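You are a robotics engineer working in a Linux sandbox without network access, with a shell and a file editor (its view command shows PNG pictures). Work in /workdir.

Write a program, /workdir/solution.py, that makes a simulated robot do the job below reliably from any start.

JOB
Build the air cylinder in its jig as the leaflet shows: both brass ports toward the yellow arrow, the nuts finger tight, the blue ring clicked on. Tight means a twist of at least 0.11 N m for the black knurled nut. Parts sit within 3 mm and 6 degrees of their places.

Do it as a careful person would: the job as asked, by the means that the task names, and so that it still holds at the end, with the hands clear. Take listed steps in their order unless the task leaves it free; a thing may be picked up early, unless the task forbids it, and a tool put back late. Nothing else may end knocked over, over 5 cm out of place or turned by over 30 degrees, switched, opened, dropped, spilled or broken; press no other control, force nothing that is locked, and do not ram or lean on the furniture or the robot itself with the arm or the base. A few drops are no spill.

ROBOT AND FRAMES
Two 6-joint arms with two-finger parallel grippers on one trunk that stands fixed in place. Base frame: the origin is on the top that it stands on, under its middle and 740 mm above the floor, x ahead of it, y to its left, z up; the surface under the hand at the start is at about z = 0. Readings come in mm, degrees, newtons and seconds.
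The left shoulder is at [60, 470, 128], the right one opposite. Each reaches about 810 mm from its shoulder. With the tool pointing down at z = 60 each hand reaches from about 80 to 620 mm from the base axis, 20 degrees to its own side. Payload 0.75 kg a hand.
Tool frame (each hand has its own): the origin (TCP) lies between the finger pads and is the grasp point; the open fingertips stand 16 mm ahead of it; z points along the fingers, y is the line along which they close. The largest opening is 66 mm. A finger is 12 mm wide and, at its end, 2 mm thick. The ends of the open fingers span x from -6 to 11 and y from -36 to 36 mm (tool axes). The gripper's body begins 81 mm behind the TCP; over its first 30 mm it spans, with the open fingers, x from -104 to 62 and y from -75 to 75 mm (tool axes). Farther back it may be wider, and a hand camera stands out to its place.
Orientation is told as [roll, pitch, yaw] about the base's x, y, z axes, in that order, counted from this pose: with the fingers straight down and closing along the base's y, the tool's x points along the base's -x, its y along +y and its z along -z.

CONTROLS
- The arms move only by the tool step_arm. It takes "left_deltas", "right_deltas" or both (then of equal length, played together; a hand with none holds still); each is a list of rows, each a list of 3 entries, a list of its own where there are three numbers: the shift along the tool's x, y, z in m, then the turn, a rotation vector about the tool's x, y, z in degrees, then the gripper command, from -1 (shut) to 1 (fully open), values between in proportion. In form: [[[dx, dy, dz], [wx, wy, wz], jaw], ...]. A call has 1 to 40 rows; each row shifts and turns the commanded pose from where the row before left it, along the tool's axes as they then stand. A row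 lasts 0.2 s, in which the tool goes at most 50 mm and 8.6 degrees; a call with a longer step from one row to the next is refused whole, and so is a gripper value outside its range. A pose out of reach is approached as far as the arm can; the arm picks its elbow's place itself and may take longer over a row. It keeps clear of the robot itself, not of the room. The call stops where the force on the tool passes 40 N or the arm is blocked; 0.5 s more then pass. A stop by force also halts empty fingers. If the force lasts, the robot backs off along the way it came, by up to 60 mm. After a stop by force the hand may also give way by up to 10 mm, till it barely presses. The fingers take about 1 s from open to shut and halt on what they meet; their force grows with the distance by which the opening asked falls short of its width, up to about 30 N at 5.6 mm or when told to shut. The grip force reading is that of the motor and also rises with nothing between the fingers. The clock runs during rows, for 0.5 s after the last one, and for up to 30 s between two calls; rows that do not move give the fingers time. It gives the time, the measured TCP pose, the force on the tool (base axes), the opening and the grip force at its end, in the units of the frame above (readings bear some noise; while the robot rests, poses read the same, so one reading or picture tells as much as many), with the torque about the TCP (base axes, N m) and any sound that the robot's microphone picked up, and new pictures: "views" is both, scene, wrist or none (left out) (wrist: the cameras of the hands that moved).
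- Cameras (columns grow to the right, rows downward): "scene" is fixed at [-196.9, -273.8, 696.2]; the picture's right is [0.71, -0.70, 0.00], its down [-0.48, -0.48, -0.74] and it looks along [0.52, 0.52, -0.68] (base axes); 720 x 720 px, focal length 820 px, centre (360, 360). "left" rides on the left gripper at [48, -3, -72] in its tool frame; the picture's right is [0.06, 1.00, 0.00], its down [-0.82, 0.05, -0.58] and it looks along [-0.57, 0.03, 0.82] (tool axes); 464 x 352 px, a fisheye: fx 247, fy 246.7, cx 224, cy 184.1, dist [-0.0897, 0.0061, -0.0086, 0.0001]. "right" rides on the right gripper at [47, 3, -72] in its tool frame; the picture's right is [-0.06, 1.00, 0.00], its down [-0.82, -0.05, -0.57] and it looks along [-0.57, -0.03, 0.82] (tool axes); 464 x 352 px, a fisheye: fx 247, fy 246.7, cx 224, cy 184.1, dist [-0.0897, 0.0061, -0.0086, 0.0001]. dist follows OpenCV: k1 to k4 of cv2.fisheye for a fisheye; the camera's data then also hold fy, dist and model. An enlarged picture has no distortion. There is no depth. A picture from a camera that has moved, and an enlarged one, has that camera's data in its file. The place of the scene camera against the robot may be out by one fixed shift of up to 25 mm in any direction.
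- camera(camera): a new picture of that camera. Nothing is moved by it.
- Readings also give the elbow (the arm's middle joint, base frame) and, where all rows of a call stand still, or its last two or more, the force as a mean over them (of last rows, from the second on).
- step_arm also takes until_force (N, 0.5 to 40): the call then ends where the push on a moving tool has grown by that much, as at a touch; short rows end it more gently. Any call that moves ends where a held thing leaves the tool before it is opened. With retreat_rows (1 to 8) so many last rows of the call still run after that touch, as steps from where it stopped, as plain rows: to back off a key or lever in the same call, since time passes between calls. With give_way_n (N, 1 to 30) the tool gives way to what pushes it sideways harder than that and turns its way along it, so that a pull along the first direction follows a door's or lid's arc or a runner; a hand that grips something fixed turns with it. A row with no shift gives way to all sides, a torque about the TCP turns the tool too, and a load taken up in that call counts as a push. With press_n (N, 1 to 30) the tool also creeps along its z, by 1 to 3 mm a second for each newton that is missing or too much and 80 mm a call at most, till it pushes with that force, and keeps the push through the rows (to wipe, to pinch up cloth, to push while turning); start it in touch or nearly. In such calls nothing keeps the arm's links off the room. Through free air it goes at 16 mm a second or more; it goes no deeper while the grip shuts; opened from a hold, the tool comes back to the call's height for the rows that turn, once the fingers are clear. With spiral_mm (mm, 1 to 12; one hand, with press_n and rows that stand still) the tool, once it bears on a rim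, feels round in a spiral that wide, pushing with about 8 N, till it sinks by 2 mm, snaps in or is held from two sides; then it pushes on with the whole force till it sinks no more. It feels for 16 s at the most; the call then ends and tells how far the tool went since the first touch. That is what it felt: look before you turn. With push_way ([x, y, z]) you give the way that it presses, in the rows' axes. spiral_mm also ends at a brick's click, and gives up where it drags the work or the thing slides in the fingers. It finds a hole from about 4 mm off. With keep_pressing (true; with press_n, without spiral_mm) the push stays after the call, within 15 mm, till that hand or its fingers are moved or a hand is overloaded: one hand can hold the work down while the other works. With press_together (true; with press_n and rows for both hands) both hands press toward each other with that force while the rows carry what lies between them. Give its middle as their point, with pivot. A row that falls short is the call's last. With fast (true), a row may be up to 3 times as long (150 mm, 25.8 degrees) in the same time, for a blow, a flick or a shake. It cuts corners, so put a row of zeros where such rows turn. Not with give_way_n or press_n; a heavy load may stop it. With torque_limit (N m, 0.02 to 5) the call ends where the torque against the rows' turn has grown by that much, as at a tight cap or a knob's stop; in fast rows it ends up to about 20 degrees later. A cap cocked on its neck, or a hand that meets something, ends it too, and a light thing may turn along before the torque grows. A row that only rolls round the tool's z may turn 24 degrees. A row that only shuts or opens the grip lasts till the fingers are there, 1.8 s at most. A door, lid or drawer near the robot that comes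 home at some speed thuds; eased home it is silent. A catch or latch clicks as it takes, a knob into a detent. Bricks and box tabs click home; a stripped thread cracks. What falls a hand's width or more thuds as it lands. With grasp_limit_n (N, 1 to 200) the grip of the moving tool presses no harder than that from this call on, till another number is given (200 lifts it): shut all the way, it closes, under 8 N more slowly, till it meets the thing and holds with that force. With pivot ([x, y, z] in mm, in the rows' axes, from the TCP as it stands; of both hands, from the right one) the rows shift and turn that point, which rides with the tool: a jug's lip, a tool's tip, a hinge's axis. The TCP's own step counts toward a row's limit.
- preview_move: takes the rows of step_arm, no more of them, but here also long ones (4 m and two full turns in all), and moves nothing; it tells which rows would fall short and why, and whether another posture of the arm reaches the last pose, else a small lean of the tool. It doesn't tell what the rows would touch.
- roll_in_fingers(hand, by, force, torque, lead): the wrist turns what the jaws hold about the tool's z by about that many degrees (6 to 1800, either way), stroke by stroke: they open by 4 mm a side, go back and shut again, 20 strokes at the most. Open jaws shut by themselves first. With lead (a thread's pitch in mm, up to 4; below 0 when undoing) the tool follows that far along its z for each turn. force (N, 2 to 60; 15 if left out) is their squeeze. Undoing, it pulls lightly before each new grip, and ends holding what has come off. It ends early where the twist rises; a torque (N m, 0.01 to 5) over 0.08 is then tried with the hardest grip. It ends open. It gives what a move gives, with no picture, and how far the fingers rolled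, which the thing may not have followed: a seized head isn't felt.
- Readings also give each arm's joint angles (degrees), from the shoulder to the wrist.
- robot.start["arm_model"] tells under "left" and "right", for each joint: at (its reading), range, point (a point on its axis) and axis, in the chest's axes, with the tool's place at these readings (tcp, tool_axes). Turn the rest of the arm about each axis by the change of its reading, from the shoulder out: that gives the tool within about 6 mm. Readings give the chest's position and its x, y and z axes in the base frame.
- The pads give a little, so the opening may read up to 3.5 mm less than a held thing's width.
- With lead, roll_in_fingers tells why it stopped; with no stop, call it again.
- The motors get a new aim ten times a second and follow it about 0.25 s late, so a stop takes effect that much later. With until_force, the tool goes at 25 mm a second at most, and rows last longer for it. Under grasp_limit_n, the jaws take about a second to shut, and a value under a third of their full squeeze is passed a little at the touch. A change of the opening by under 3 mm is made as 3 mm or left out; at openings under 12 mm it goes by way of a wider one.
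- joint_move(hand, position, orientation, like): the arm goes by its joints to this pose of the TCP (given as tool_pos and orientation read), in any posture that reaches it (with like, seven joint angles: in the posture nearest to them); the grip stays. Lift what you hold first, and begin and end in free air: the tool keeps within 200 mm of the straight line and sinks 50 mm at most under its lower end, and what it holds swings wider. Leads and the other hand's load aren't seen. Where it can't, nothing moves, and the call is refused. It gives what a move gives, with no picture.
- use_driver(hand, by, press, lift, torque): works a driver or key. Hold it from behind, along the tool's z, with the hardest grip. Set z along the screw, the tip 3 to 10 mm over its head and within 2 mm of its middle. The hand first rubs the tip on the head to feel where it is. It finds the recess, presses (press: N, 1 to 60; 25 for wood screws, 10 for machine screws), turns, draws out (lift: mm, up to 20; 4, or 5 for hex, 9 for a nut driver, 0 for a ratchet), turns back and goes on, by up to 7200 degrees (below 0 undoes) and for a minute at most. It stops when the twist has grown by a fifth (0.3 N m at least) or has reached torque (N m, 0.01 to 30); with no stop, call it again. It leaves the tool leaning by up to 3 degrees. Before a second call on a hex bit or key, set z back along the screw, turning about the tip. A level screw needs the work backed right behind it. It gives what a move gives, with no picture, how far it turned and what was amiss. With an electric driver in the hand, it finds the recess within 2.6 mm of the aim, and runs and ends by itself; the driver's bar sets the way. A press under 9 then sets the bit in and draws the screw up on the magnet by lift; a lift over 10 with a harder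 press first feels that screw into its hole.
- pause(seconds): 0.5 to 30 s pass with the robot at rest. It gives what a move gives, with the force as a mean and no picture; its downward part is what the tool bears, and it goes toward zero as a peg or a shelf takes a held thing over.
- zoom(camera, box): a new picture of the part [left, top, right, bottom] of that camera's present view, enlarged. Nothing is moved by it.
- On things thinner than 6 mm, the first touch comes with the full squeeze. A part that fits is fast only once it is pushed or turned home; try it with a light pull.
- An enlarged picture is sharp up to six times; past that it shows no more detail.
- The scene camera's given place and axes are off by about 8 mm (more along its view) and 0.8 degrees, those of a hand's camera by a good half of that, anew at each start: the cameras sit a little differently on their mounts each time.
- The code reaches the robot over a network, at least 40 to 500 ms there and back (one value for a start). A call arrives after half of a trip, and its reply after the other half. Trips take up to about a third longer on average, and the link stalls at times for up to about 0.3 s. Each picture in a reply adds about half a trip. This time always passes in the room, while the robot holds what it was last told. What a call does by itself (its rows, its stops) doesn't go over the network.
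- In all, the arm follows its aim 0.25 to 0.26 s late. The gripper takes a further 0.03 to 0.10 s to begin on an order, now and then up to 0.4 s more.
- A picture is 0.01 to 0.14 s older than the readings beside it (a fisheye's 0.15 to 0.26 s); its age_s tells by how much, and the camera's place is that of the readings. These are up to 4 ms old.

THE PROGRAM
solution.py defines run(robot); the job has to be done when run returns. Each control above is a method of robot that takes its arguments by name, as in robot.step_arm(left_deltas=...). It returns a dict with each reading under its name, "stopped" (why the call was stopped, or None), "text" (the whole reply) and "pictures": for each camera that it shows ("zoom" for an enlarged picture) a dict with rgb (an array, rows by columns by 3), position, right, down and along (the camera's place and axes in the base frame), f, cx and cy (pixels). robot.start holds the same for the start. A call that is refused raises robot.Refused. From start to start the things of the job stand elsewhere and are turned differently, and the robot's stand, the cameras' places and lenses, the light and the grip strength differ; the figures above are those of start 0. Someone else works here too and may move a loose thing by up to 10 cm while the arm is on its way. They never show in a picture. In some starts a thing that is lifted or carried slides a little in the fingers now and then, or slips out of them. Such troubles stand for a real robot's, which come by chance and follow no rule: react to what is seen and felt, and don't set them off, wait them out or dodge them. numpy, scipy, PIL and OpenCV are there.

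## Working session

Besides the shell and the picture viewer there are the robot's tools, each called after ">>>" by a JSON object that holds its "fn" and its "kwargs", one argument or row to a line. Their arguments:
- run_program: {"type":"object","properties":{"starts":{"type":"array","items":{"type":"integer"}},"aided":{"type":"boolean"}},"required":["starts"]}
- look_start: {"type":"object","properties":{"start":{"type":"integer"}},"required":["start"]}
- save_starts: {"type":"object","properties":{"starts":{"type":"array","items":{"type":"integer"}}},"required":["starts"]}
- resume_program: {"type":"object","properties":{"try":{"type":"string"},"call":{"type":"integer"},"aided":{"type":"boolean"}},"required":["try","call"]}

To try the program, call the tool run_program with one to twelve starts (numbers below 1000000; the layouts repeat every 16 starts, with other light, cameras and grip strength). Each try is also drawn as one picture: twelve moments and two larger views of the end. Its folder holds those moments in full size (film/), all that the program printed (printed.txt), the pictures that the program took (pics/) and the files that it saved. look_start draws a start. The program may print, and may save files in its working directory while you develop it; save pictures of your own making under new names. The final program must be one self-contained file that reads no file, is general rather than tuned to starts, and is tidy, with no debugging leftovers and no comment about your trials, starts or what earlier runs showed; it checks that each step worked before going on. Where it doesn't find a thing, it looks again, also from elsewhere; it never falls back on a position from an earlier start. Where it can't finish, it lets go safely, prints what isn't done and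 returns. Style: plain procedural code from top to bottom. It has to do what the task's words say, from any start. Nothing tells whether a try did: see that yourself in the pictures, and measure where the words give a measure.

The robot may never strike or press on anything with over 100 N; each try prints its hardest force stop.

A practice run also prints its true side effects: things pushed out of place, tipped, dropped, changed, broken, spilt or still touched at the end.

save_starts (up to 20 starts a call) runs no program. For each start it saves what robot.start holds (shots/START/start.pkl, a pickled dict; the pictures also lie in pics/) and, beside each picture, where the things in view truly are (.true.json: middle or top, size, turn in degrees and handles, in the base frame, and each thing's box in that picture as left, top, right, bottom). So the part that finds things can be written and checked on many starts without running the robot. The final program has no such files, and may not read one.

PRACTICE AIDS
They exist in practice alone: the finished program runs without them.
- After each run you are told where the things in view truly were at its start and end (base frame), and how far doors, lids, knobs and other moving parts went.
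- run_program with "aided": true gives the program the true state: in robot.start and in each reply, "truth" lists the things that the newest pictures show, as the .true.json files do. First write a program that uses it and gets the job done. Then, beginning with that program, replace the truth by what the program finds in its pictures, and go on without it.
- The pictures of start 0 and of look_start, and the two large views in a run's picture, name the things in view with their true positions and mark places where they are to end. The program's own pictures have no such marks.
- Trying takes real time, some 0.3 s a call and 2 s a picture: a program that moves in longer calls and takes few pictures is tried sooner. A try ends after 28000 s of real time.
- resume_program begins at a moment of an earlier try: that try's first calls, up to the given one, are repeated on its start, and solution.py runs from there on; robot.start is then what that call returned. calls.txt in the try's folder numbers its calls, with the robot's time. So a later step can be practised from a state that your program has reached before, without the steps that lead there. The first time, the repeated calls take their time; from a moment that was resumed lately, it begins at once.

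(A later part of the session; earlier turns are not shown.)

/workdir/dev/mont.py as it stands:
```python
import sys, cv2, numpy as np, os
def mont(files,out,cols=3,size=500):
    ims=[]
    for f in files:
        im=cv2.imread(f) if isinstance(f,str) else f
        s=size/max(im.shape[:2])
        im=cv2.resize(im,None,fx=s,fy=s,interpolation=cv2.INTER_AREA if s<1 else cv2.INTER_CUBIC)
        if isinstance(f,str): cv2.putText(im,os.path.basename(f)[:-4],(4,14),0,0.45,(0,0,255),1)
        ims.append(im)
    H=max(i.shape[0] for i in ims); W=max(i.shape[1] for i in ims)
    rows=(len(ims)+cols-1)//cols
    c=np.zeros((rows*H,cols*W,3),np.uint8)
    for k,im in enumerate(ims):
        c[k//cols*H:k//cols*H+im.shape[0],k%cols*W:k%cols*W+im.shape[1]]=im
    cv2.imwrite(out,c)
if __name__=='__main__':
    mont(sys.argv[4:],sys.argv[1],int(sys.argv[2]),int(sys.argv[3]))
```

View /workdir/dev/out/a.png

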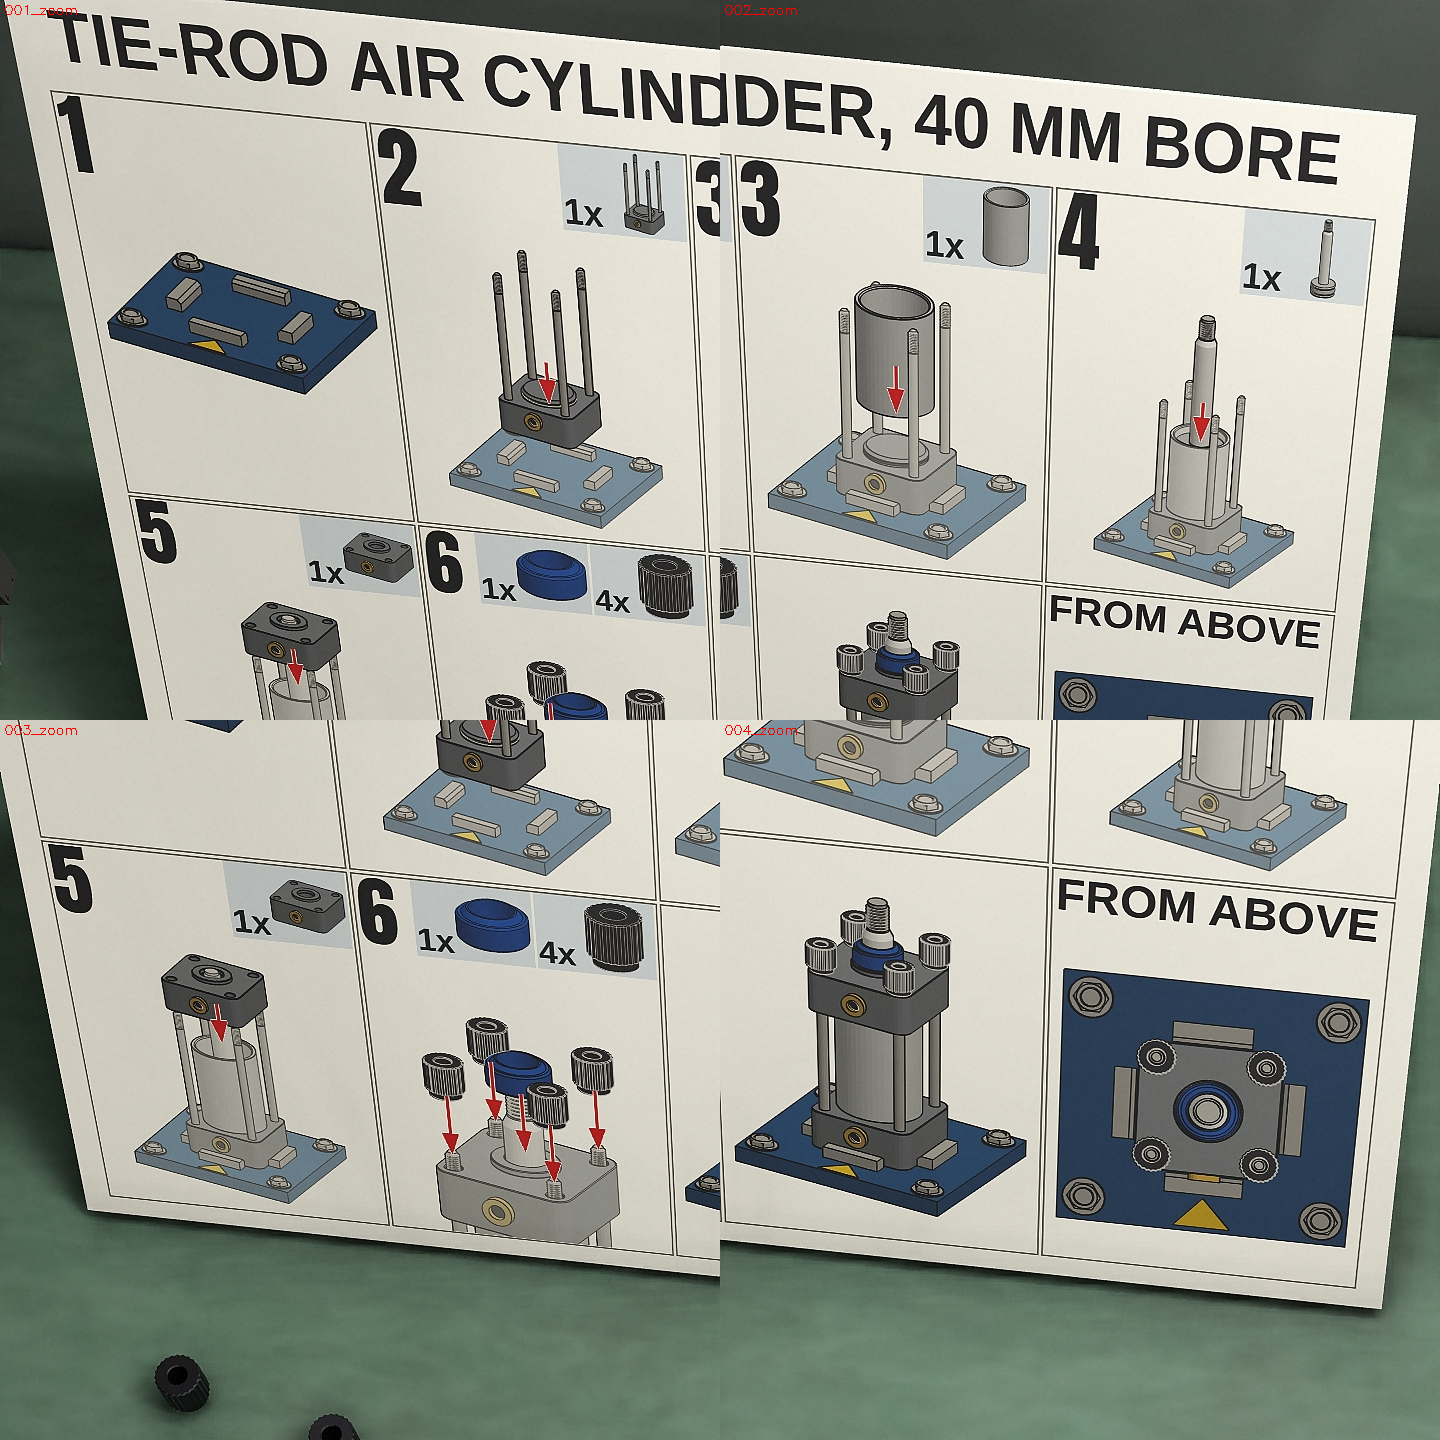

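View /workdir/dev/out/b.png

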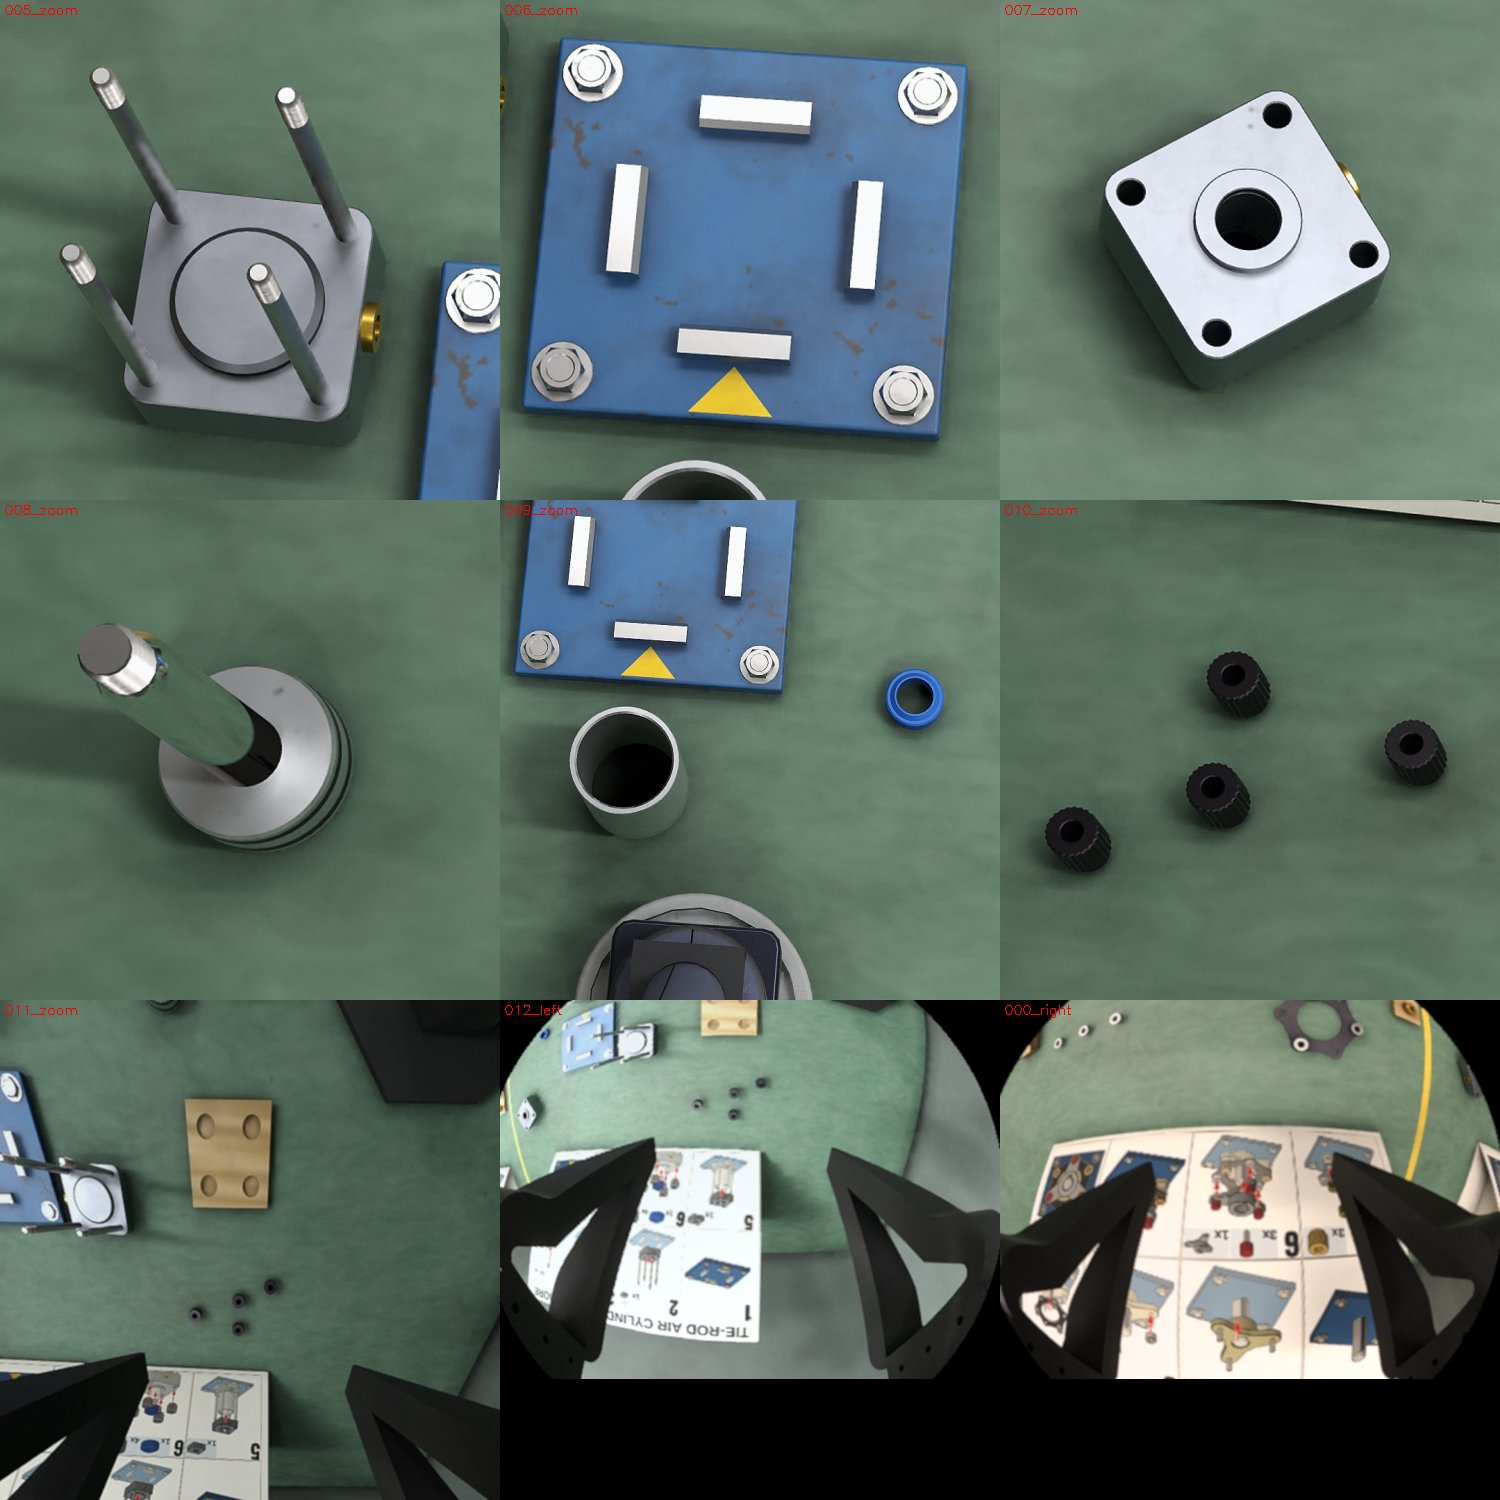

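```bash
cd /workdir; cat > solution.py <<'EOF'
import pickle, numpy as np
def run(robot):
    p=robot.start['pictures']['scene']
    out={}
    def proj(X):
        d=np.array(X)-p['position']; z=d@p['along']
        return p['cx']+p['f']*(d@p['right'])/z, p['cy']+p['f']*(d@p['down'])/z, z
    T=[t for t in robot.start['truth'] if t['name'] in ('tie-rod end cap','cylinder barrel','piston','front cap','black knurled nut','blue wiper ring')]
    blk=[t for t in robot.start['truth'] if t['name']=='nut block' and t['size'][0]==80]
    if blk: T.append(dict(name='jig',centre=[blk[0]['centre'][0],blk[0]['centre'][1]-240,10],size=[150,150,20]))
    for k,t in enumerate(T):
        u,v,z=proj(t['centre']); h=max(60,0.62*max(t['size'])*p['f']/z)
        try:
            r=robot.zoom(camera='scene',box=[int(u-h),int(v-h),int(u+h),int(v+h)])
        except robot.Refused as e:
            print(e); continue
        out[k]=(t,r['pictures']['zoom'])
    pickle.dump(out,open('geo.pkl','wb'))
EOF
```

```text
(no output)
```

>>> {"fn": "run_program", "kwargs": {
  "starts": [11,10,2],
  "aided": true
}}

```text
start 11: the program ran to its end; ended at 4 s after 10 calls; force stops 0; side effects: none; picture: runs/003_start11/film.png
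truly, at the start (base frame, mm): tie-rod end cap middle [390.0, -46.0, 60.0], turned -67.0 degrees; cylinder barrel middle [293.0, -156.0, 32.0], turned -13.0 degrees; piston middle [223.0, 388.0, 62.0], turned -66.0 degrees; front cap middle [176.0, -132.0, 16.0], turned 76.0 degrees; black knurled nut middle [261.0, 159.0, 8.0], turned 28.0 degrees; black knurled nut middle [155.0, 42.0, 8.0], turned -130.0 degrees; black knurled nut middle [142.0, 106.0, 8.0], turned -159.0 degrees; black knurled nut middle [361.0, 134.0, 8.0], turned 113.0 degrees; blue wiper ring middle [396.0, 89.0, 5.0], turned 130.0 degrees; brass knurled nut middle [278.0, -285.0, 14.0], turned 90.0 degrees; brass knurled nut middle [318.0, -285.0, 14.0], turned 90.0 degrees; brass knurled nut middle [238.0, -285.0, 14.0], turned 90.0 degrees; nut block middle [278.0, -285.0, 5.0], turned -90.0 degrees; leaflet middle [591.0, 68.0, 133.0], turned -92.0 degrees; nut block middle [253.0, 280.0, 5.0], turned -90.0 degrees; studded hub middle [257.0, -383.0, 25.0], turned -76.0 degrees
truly, at the end (base frame, mm): tie-rod end cap middle [390.0, -46.0, 60.0], turned -67.0 degrees; cylinder barrel middle [293.0, -156.0, 32.0], turned -13.0 degrees; piston middle [223.0, 388.0, 62.0], turned -66.0 degrees; front cap middle [176.0, -132.0, 16.0], turned 76.0 degrees; black knurled nut middle [261.0, 159.0, 8.0], turned 28.0 degrees; black knurled nut middle [155.0, 42.0, 8.0], turned -130.0 degrees; black knurled nut middle [142.0, 106.0, 8.0], turned -159.0 degrees; black knurled nut middle [361.0, 134.0, 8.0], turned 113.0 degrees; blue wiper ring middle [396.0, 89.0, 5.0], turned 130.0 degrees; brass knurled nut middle [278.0, -285.0, 14.0], turned 90.0 degrees; brass knurled nut middle [318.0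, -285.0, 14.0], turned 90.0 degrees; brass knurled nut middle [238.0, -285.0, 14.0], turned 90.0 degrees; nut block middle [278.0, -285.0, 5.0], turned -90.0 degrees; leaflet middle [591.0, 68.0, 133.0], turned -92.0 degrees; nut block middle [253.0, 280.0, 5.0], turned -90.0 degrees; studded hub middle [257.0, -383.0, 25.0], turned -76.0 degrees

start 10: the program ran to its end; ended at 5 s after 10 calls; force stops 0; side effects: none; picture: runs/003_start10/film.png
truly, at the start (base frame, mm): tie-rod end cap middle [71.0, 99.0, 60.0], turned 75.0 degrees; cylinder barrel middle [349.0, 134.0, 32.0], turned 7.0 degrees; piston middle [117.0, 178.0, 62.0], turned 15.0 degrees; front cap middle [196.0, -192.0, 16.0], turned 106.0 degrees; black knurled nut middle [103.0, 237.0, 8.0], turned 105.0 degrees; black knurled nut middle [313.0, 258.0, 8.0], turned 50.0 degrees; black knurled nut middle [267.0, 369.0, 8.0], turned -144.0 degrees; black knurled nut middle [317.0, -46.0, 8.0], turned -28.0 degrees; blue wiper ring middle [288.0, 30.0, 5.0], turned 178.0 degrees; leaflet middle [537.0, -525.0, 133.0], turned -90.0 degrees; bushed flex ring middle [318.0, -395.0, 7.0], turned -65.0 degrees; studded hub middle [207.0, -383.0, 25.0], turned -76.0 degrees; brass knurled nut middle [268.0, -285.0, 14.0], turned 90.0 degrees; brass knurled nut middle [228.0, -285.0, 14.0], turned 90.0 degrees; nut block middle [203.0, 280.0, 5.0], turned -90.0 degrees; nut block middle [228.0, -285.0, 5.0], turned -90.0 degrees
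truly, at the end (base frame, mm): tie-rod end cap middle [71.0, 99.0, 60.0], turned 75.0 degrees; cylinder barrel middle [349.0, 134.0, 32.0], turned 7.0 degrees; piston middle [117.0, 178.0, 62.0], turned 15.0 degrees; front cap middle [196.0, -192.0, 16.0], turned 106.0 degrees; black knurled nut middle [103.0, 237.0, 8.0], turned 105.0 degrees; black knurled nut middle [313.0, 258.0, 8.0], turned 50.0 degrees; black knurled nut middle [267.0, 369.0, 8.0], turned -144.0 degrees; black knurled nut middle [317.0, -46.0, 8.0], turned -28.0 degrees; blue wiper ring middle [288.0, 30.0, 5.0], turned 178.0 degrees; leaflet middle [537.0, -525.0, 133.0], turned -90.0 degrees; bushed flex ring middle [318.0, -395.0, 7.0], turned -65.0 degrees; studded hub middle [207.0, -383.0, 25.0], turned -76.0 degrees; brass knurled nut middle [268.0, -285.0, 14.0], turned 90.0 degrees; brass knurled nut middle [228.0, -285.0, 14.0], turned 90.0 degrees; nut block middle [203.0, 280.0, 5.0], turned -90.0 degrees; nut block middle [228.0, -285.0, 5.0], turned -90.0 degrees

start 2: the program ran to its end; ended at 2 s after 10 calls; force stops 0; side effects: none; picture: runs/003_start2/film.png
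truly, at the start (base frame, mm): tie-rod end cap middle [394.0, 220.0, 60.0], turned -134.0 degrees; cylinder barrel middle [173.0, 113.0, 32.0], turned -168.0 degrees; piston middle [392.0, 404.0, 62.0], turned -84.0 degrees; front cap middle [354.0, 53.0, 16.0], turned 61.0 degrees; black knurled nut middle [315.0, 479.0, 8.0], turned 116.0 degrees; black knurled nut middle [240.0, -26.0, 8.0], turned -25.0 degrees; black knurled nut middle [452.0, 390.0, 8.0], turned -122.0 degrees; black knurled nut middle [436.0, 85.0, 8.0], turned 119.0 degrees; blue wiper ring middle [360.0, -72.0, 5.0], turned 165.0 degrees; leaflet middle [587.0, -475.0, 133.0], turned -90.0 degrees; bushed flex ring middle [368.0, -345.0, 7.0], turned -65.0 degrees; studded hub middle [257.0, -333.0, 25.0], turned -76.0 degrees; drilled hub middle [239.0, -612.0, 14.0], turned -110.0 degrees; brass knurled nut middle [318.0, -235.0, 14.0], turned 90.0 degrees; brass knurled nut middle [278.0, -235.0, 14.0], turned 90.0 degrees; nut block middle [253.0, 330.0, 5.0], turned -90.0 degrees
truly, at the end (base frame, mm): tie-rod end cap middle [394.0, 220.0, 60.0], turned -134.0 degrees; cylinder barrel middle [173.0, 113.0, 32.0], turned -168.0 degrees; piston middle [392.0, 404.0, 62.0], turned -84.0 degrees; front cap middle [354.0, 53.0, 16.0], turned 61.0 degrees; black knurled nut middle [315.0, 479.0, 8.0], turned 116.0 degrees; black knurled nut middle [240.0, -26.0, 8.0], turned -25.0 degrees; black knurled nut middle [452.0, 390.0, 8.0], turned -122.0 degrees; black knurled nut middle [436.0, 85.0, 8.0], turned 119.0 degrees; blue wiper ring middle [360.0, -72.0, 5.0], turned 165.0 degrees; leaflet middle [587.0, -475.0, 133.0], turned -90.0 degrees; bushed flex ring middle [368.0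, -345.0, 7.0], turned -65.0 degrees; studded hub middle [257.0, -333.0, 25.0], turned -76.0 degrees; drilled hub middle [239.0, -612.0, 14.0], turned -110.0 degrees; brass knurled nut middle [318.0, -235.0, 14.0], turned 90.0 degrees; brass knurled nut middle [278.0, -235.0, 14.0], turned 90.0 degrees; nut block middle [253.0, 330.0, 5.0], turned -90.0 degrees
```

```bash
cd /workdir; ls runs runs/*start11 runs/*start11/pics
```

```text
runs:
002_start4
003_start10
003_start11
003_start2

runs/003_start11:
calls.txt
film
film.png
geo.pkl
pics
printed.txt
solution.py

runs/003_start11/pics:
000_left.json
000_left.png
000_right.json
000_right.png
000_scene.json
000_scene.png
001_zoom.json
001_zoom.png
002_zoom.json
002_zoom.png
003_zoom.json
003_zoom.png
004_zoom.json
004_zoom.png
005_zoom.json
005_zoom.png
006_zoom.json
006_zoom.png
007_zoom.json
007_zoom.png
008_zoom.json
008_zoom.png
009_zoom.json
009_zoom.png
010_zoom.json
010_zoom.png
```

```bash
cd /workdir; P=runs/003_start11/pics; Q=runs/003_start2/pics; python3 dev/mont.py dev/out/a.png 3 600 $P/00[1-5]_zoom.png $P/009_zoom.png $Q/00[1349]_zoom.png
```

```text
(no output)
```

View /workdir/dev/out/a.png

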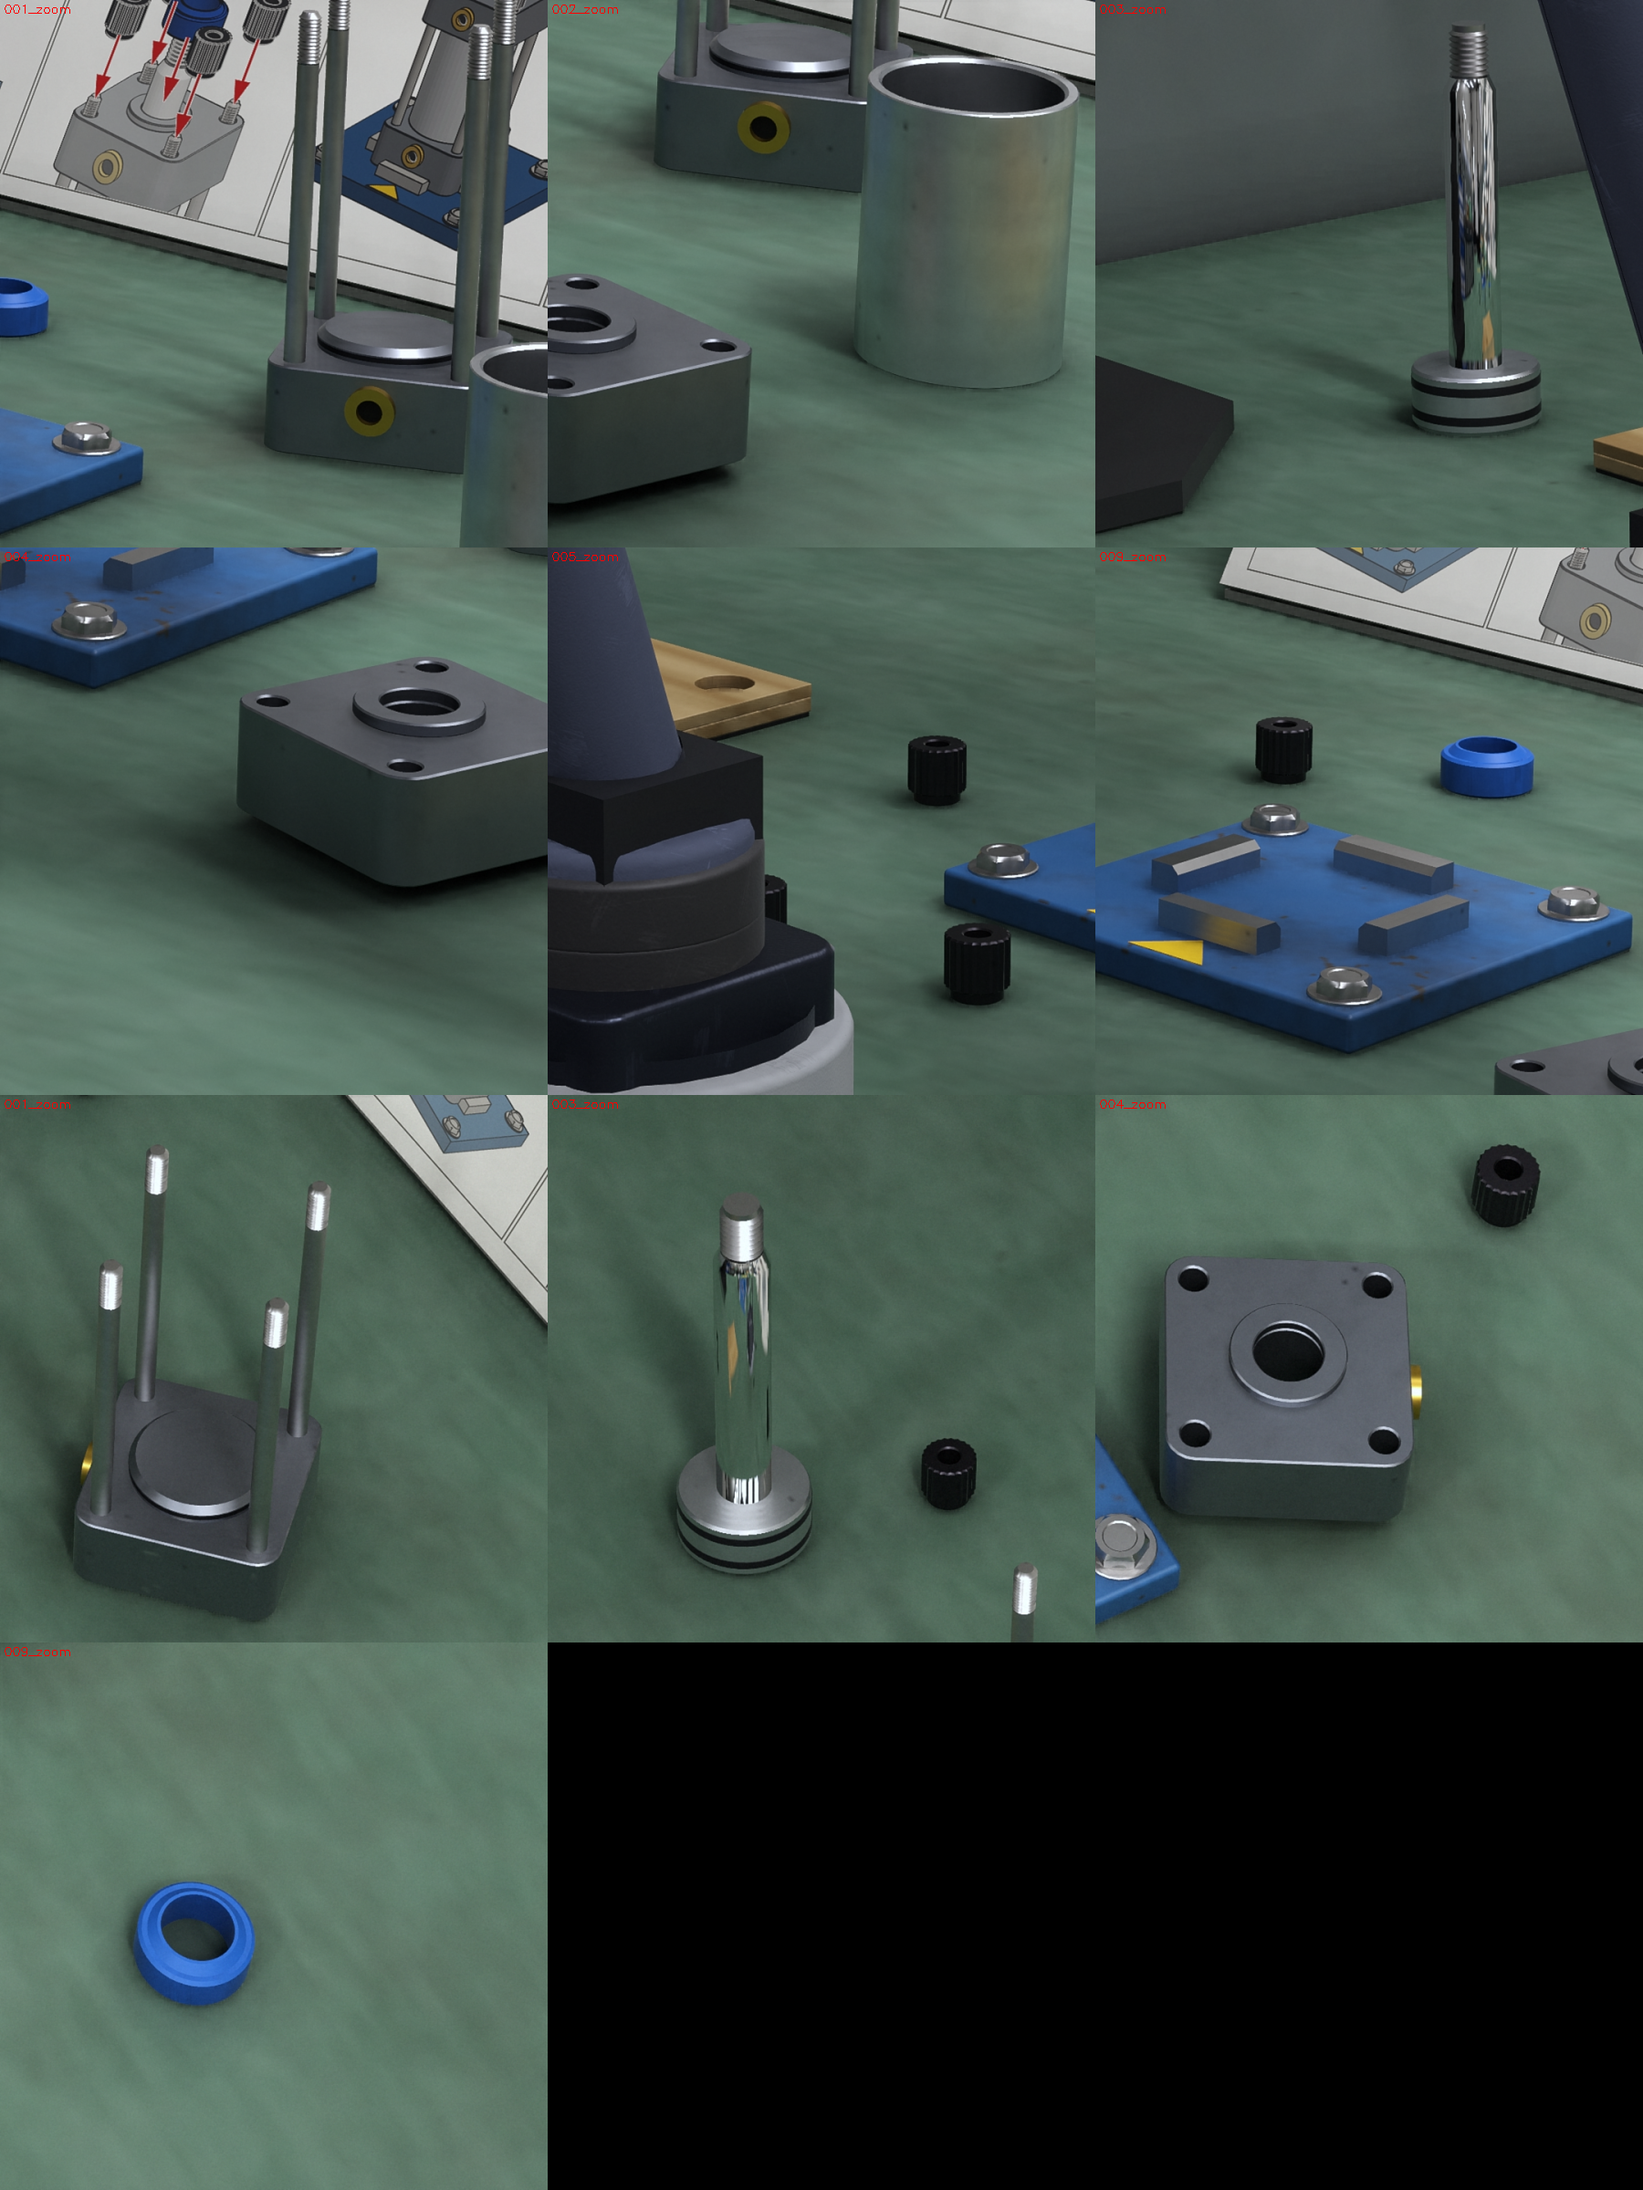

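```bash
cd /workdir
cat > dev/exp1.py <<'EOF'
import pickle, numpy as np, cv2
from scipy.spatial.transform import Rotation as Rot
R0=np.diag([-1.,1,-1])
def pose(r,h):
    T=np.eye(4); T[:3,:3]=Rot.from_euler('xyz',r[h+'_orientation'],degrees=True).as_matrix()@R0; T[:3,3]=r[h+'_tool_pos']; return T
def mk(p,rpy=(0,0,0)):
    T=np.eye(4); T[:3,:3]=Rot.from_euler('xyz',rpy,degrees=True).as_matrix()@R0; T[:3,3]=p; return T
LOG=[]
def run(robot):
    cmd={h:pose(robot.start,h) for h in('left','right')}
    last={}
    def go(h,T,jaw=1.0,step=30,still=1,tag='',**kw):
        A=cmd[h]; rv=Rot.from_matrix(A[:3,:3].T@T[:3,:3]).as_rotvec(); d=T[:3,3]-A[:3,3]
        n=int(max(1,np.ceil(np.linalg.norm(d)/step),np.ceil(np.degrees(np.linalg.norm(rv))/8)))
        rows=[]
        for i in range(n):
            R=A[:3,:3]@Rot.from_rotvec(rv*i/n).as_matrix()
            rows.append([list(R.T@d/n/1000),list(np.degrees(rv/n)),jaw])
        rows+=[[[0,0,0],[0,0,0],jaw]]*still
        r=robot.step_arm(**{h+'_deltas':rows},**kw); cmd[h]=T.copy(); last['r']=r
        M=pose(r,h)
        print(tag,h,'t',r['time'],'cmd',T[:3,3].round(1),'err',(M[:3,3]-T[:3,3]).round(1),np.degrees(Rot.from_matrix(M[:3,:3]@T[:3,:3].T).as_rotvec()).round(1),'F',r[h+'_contact_force'],'q',r[h+'_joint angles'],r['stopped'])
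        return r
    def shot(h,box,tag,cam=None):
        cam=cam or h
        z=robot.zoom(camera=cam,box=box)['pictures']['zoom']
        LOG.append(dict(tag=tag,hand=h,cam=cam,box=box,pic=z,read={k:v for k,v in last['r'].items() if k not in('pictures','text')},cmd=cmd[h].copy()))
    jig=np.array([253,40,0.])
    go('right',mk([300,-300,220]),tag='park')
    go('left',mk([253,40,230]),tag='over')
    box=[120,30,330,240]
    for p,rpy in [([253,40,140],(0,0,0)),([253,40,140],(0,0,-45)),([253,40,140],(0,0,-90)),([253,40,140],(0,0,45)),([253,40,140],(0,0,90)),([253,40,140],(0,0,0)),([200,40,200],(0,0,0)),([200,140,200],(0,0,0)),([150,250,200],(0,0,-50)),([300,300,200],(0,0,-100)),([400,150,200],(0,0,-120)),([253,40,200],(15,0,0)),([253,40,200],(-15,0,0)),([253,40,200],(0,15,0)),([253,40,200],(0,-15,0)),([253,40,140],(0,0,0))]:
        go('left',mk(p,rpy),tag='pose',still=3)
        shot('left',[90,20,360,260],'pose')
    base=np.array([253,40,140.])
    for ax in range(3):
        for s in [1,2,3,4,5,6,7,8,7,6,5,4,3,2,1,0]:
            p=base.copy(); p[ax]+=s
            go('left',mk(p),tag=f'ax{ax}',still=1)
            if s%2==0: shot('left',[130,20,330,200],f'ax{ax}')
    for j in (0.5,0,-0.5,-1,1):
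        r=go('left',mk(base),jaw=j,still=6,tag='jaw'); print(r['left_finger_gap'],r['left_grasp_force'])
        shot('left',[110,70,340,260],'jaw')
    pickle.dump(dict(log=LOG,start=robot.start),open('log.pkl','wb'))
EOF
cp dev/exp1.py solution.py
```

```text
(no output)
```

>>> {"fn": "run_program", "kwargs": {
  "starts": [5]
}}

```text
start 5: the program ran to its end; ended at 124 s after 116 calls; force stops 0; side effects: none; picture: runs/004_start5/film.png
truly, at the start (base frame, mm): tie-rod end cap middle [305.0, 418.0, 60.0], turned -106.0 degrees; cylinder barrel middle [426.0, 3.0, 32.0], turned 33.0 degrees; piston middle [245.0, -69.0, 62.0], turned 10.0 degrees; front cap middle [347.0, -116.0, 16.0], turned -36.0 degrees; black knurled nut middle [319.0, 112.0, 8.0], turned 29.0 degrees; black knurled nut middle [445.0, 216.0, 8.0], turned 88.0 degrees; black knurled nut middle [133.0, 258.0, 8.0], turned -80.0 degrees; black knurled nut middle [362.0, 64.0, 8.0], turned 95.0 degrees; blue wiper ring middle [391.0, -199.0, 5.0], turned -93.0 degrees; nut block middle [253.0, 280.0, 5.0], turned -90.0 degrees; brass knurled nut middle [278.0, -285.0, 14.0], turned 90.0 degrees; brass knurled nut middle [318.0, -285.0, 14.0], turned 90.0 degrees; brass knurled nut middle [238.0, -285.0, 14.0], turned 90.0 degrees; nut block middle [278.0, -285.0, 5.0], turned -90.0 degrees; leaflet middle [594.0, -19.0, 133.0], turned -96.0 degrees; studded hub middle [257.0, -383.0, 25.0], turned -76.0 degrees
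truly, at the end (base frame, mm): tie-rod end cap middle [305.0, 418.0, 60.0], turned -106.0 degrees; cylinder barrel middle [426.0, 3.0, 32.0], turned 33.0 degrees; piston middle [245.0, -69.0, 62.0], turned 10.0 degrees; front cap middle [347.0, -116.0, 16.0], turned -36.0 degrees; black knurled nut middle [319.0, 112.0, 8.0], turned 29.0 degrees; black knurled nut middle [445.0, 216.0, 8.0], turned 88.0 degrees; black knurled nut middle [133.0, 258.0, 8.0], turned -80.0 degrees; black knurled nut middle [362.0, 64.0, 8.0], turned 95.0 degrees; blue wiper ring middle [391.0, -199.0, 5.0], turned -93.0 degrees; brass knurled nut middle [278.0, -285.0, 14.0], turned 90.0 degrees; brass knurled nut middle [318.0, -285.0, 14.0], turned 90.0 degrees; brass knurled nut middle [238.0, -285.0, 14.0], turned 90.0 degrees; nut block middle [278.0, -285.0, 5.0], turned -90.0 degrees; studded hub middle [257.0, -383.0, 25.0], turned -76.0 degrees; bushed flex ring middle [368.0, -395.0, 7.0], turned -65.0 degrees; nut block middle [253.0, 280.0, 5.0], turned -90.0 degrees
0, 65.7] None
ax2 left t 97.2 cmd [253.  40. 145.] err [ 2.6  2.3 -4.2] [ 0.8 -0.4  0. ] F [-1.3, 1.8, -0.2] q [65.7, 23.6, 0.0, 73.8, -0.7, 83.1, 65.7] None
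ax2 left t 98.3 cmd [253.  40. 146.] err [ 2.4  2.5 -4.3] [ 0.9 -0.4  0. ] F [-3.1, 4.0, -1.4] q [65.7, 23.6, 0.0, 73.6, -0.7, 83.4, 65.7] None
ax2 left t 99.7 cmd [253.  40. 147.] err [ 2.4  2.5 -4.4] [ 0.9 -0.3  0. ] F [-1.7, 5.2, -1.1] q [65.7, 23.6, 0.0, 73.4, -0.7, 83.6, 65.7] None
ax2 left t 100.8 cmd [253.  40. 148.] err [ 2.4  2.3 -5.2] [ 0.9 -0.4  0. ] F [-1.6, 4.4, -1.6] q [65.7, 23.6, 0.0, 73.4, -0.7, 83.7, 65.8] None
ax2 left t 102.2 cmd [253.  40. 147.] err [ 2.4  2.2 -4.1] [ 0.9 -0.4  0. ] F [-0.1, 2.4, -1.6] q [65.7, 23.6, 0.0, 73.4, -0.7, 83.7, 65.8] None
ax2 left t 103.2 cmd [253.  40. 146.] err [ 2.4  2.  -2.9] [ 0.8 -0.4  0. ] F [-1.3, 2.8, -1.3] q [65.7, 23.6, 0.0, 73.3, -0.7, 83.7, 65.8] None
ax2 left t 104.6 cmd [253.  40. 145.] err [ 2.4  1.9 -2.1] [ 0.8 -0.4  0. ] F [-1.5, 2.7, -0.5] q [65.7, 23.6, 0.0, 73.3, -0.7, 83.6, 65.8] None
ax2 left t 105.7 cmd [253.  40. 144.] err [ 2.8  0.6 -0.8] [ 0.5 -0.5  0. ] F [0.4, -2.0, 0.9] q [65.8, 23.6, 0.0, 73.3, -0.7, 83.3, 65.8] None
ax2 left t 107.1 cmd [253.  40. 143.] err [2.9 0.2 0. ] [ 0.3 -0.6  0. ] F [1.2, -2.0, 1.3] q [65.8, 23.7, 0.0, 73.3, -0.7, 83.1, 65.8] None
ax2 left t 108.2 cmd [253.  40. 142.] err [3.  0.  0.3] [ 0.3 -0.6  0. ] F [0.8, -1.9, 0.6] q [65.8, 23.7, 0.0, 73.4, -0.7, 82.9, 65.8] None
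ax2 left t 109.5 cmd [253.  40. 141.] err [3.  0.1 0.7] [ 0.3 -0.6  0. ] F [0.0, -0.6, 1.5] q [65.8, 23.7, 0.0, 73.5, -0.7, 82.8, 65.8] None
ax2 left t 110.6 cmd [253.  40. 140.] err [3.  0.1 1.5] [ 0.3 -0.6  0. ] F [-0.1, -0.4, 1.1] q [65.8, 23.7, 0.0, 73.5, -0.6, 82.8, 65.8] None
jaw left t 113.2 cmd [253.  40. 140.] err [ 2.7 -0.4  0.4] [ 0.2 -0.7  0. ] F [0.9, -1.5, 2.0] q [65.8, 23.7, 0.0, 73.7, -0.7, 82.5, 65.8] None
50.0 0.1
jaw left t 115.8 cmd [253.  40. 140.] err [ 2.6 -0.5 -0.1] [ 0.2 -0.7  0. ] F [1.3, -1.1, 1.5] q [65.8, 23.7, 0.0, 73.8, -0.7, 82.4, 65.8] None
33.0 0.1
jaw left t 118.3 cmd [253.  40. 140.] err [ 2.7  0.7 -0.2] [ 0.5 -0.7 -0.1] F [-1.1, 1.8, 0.6] q [65.8, 23.7, 0.0, 73.8, -0.8, 82.7, 65.8] None
17.0 0.0
jaw left t 120.9 cmd [253.  40. 140.] err [ 2.5  0.6 -0.5] [ 0.5 -0.7 -0.1] F [-0.8, 0.7, 0.3] q [65.9, 23.7, 0.0, 73.8, -0.8, 82.7, 65.8] None
0.0 19.9
jaw left t 124.1 cmd [253.  40. 140.] err [ 2.4  0.5 -0.6] [ 0.6 -0.7 -0.1] F [-0.9, 3.4, 0.2] q [65.9, 23.8, 0.0, 73.8, -0.8, 82.7, 65.8] None
66.0 0.1
```

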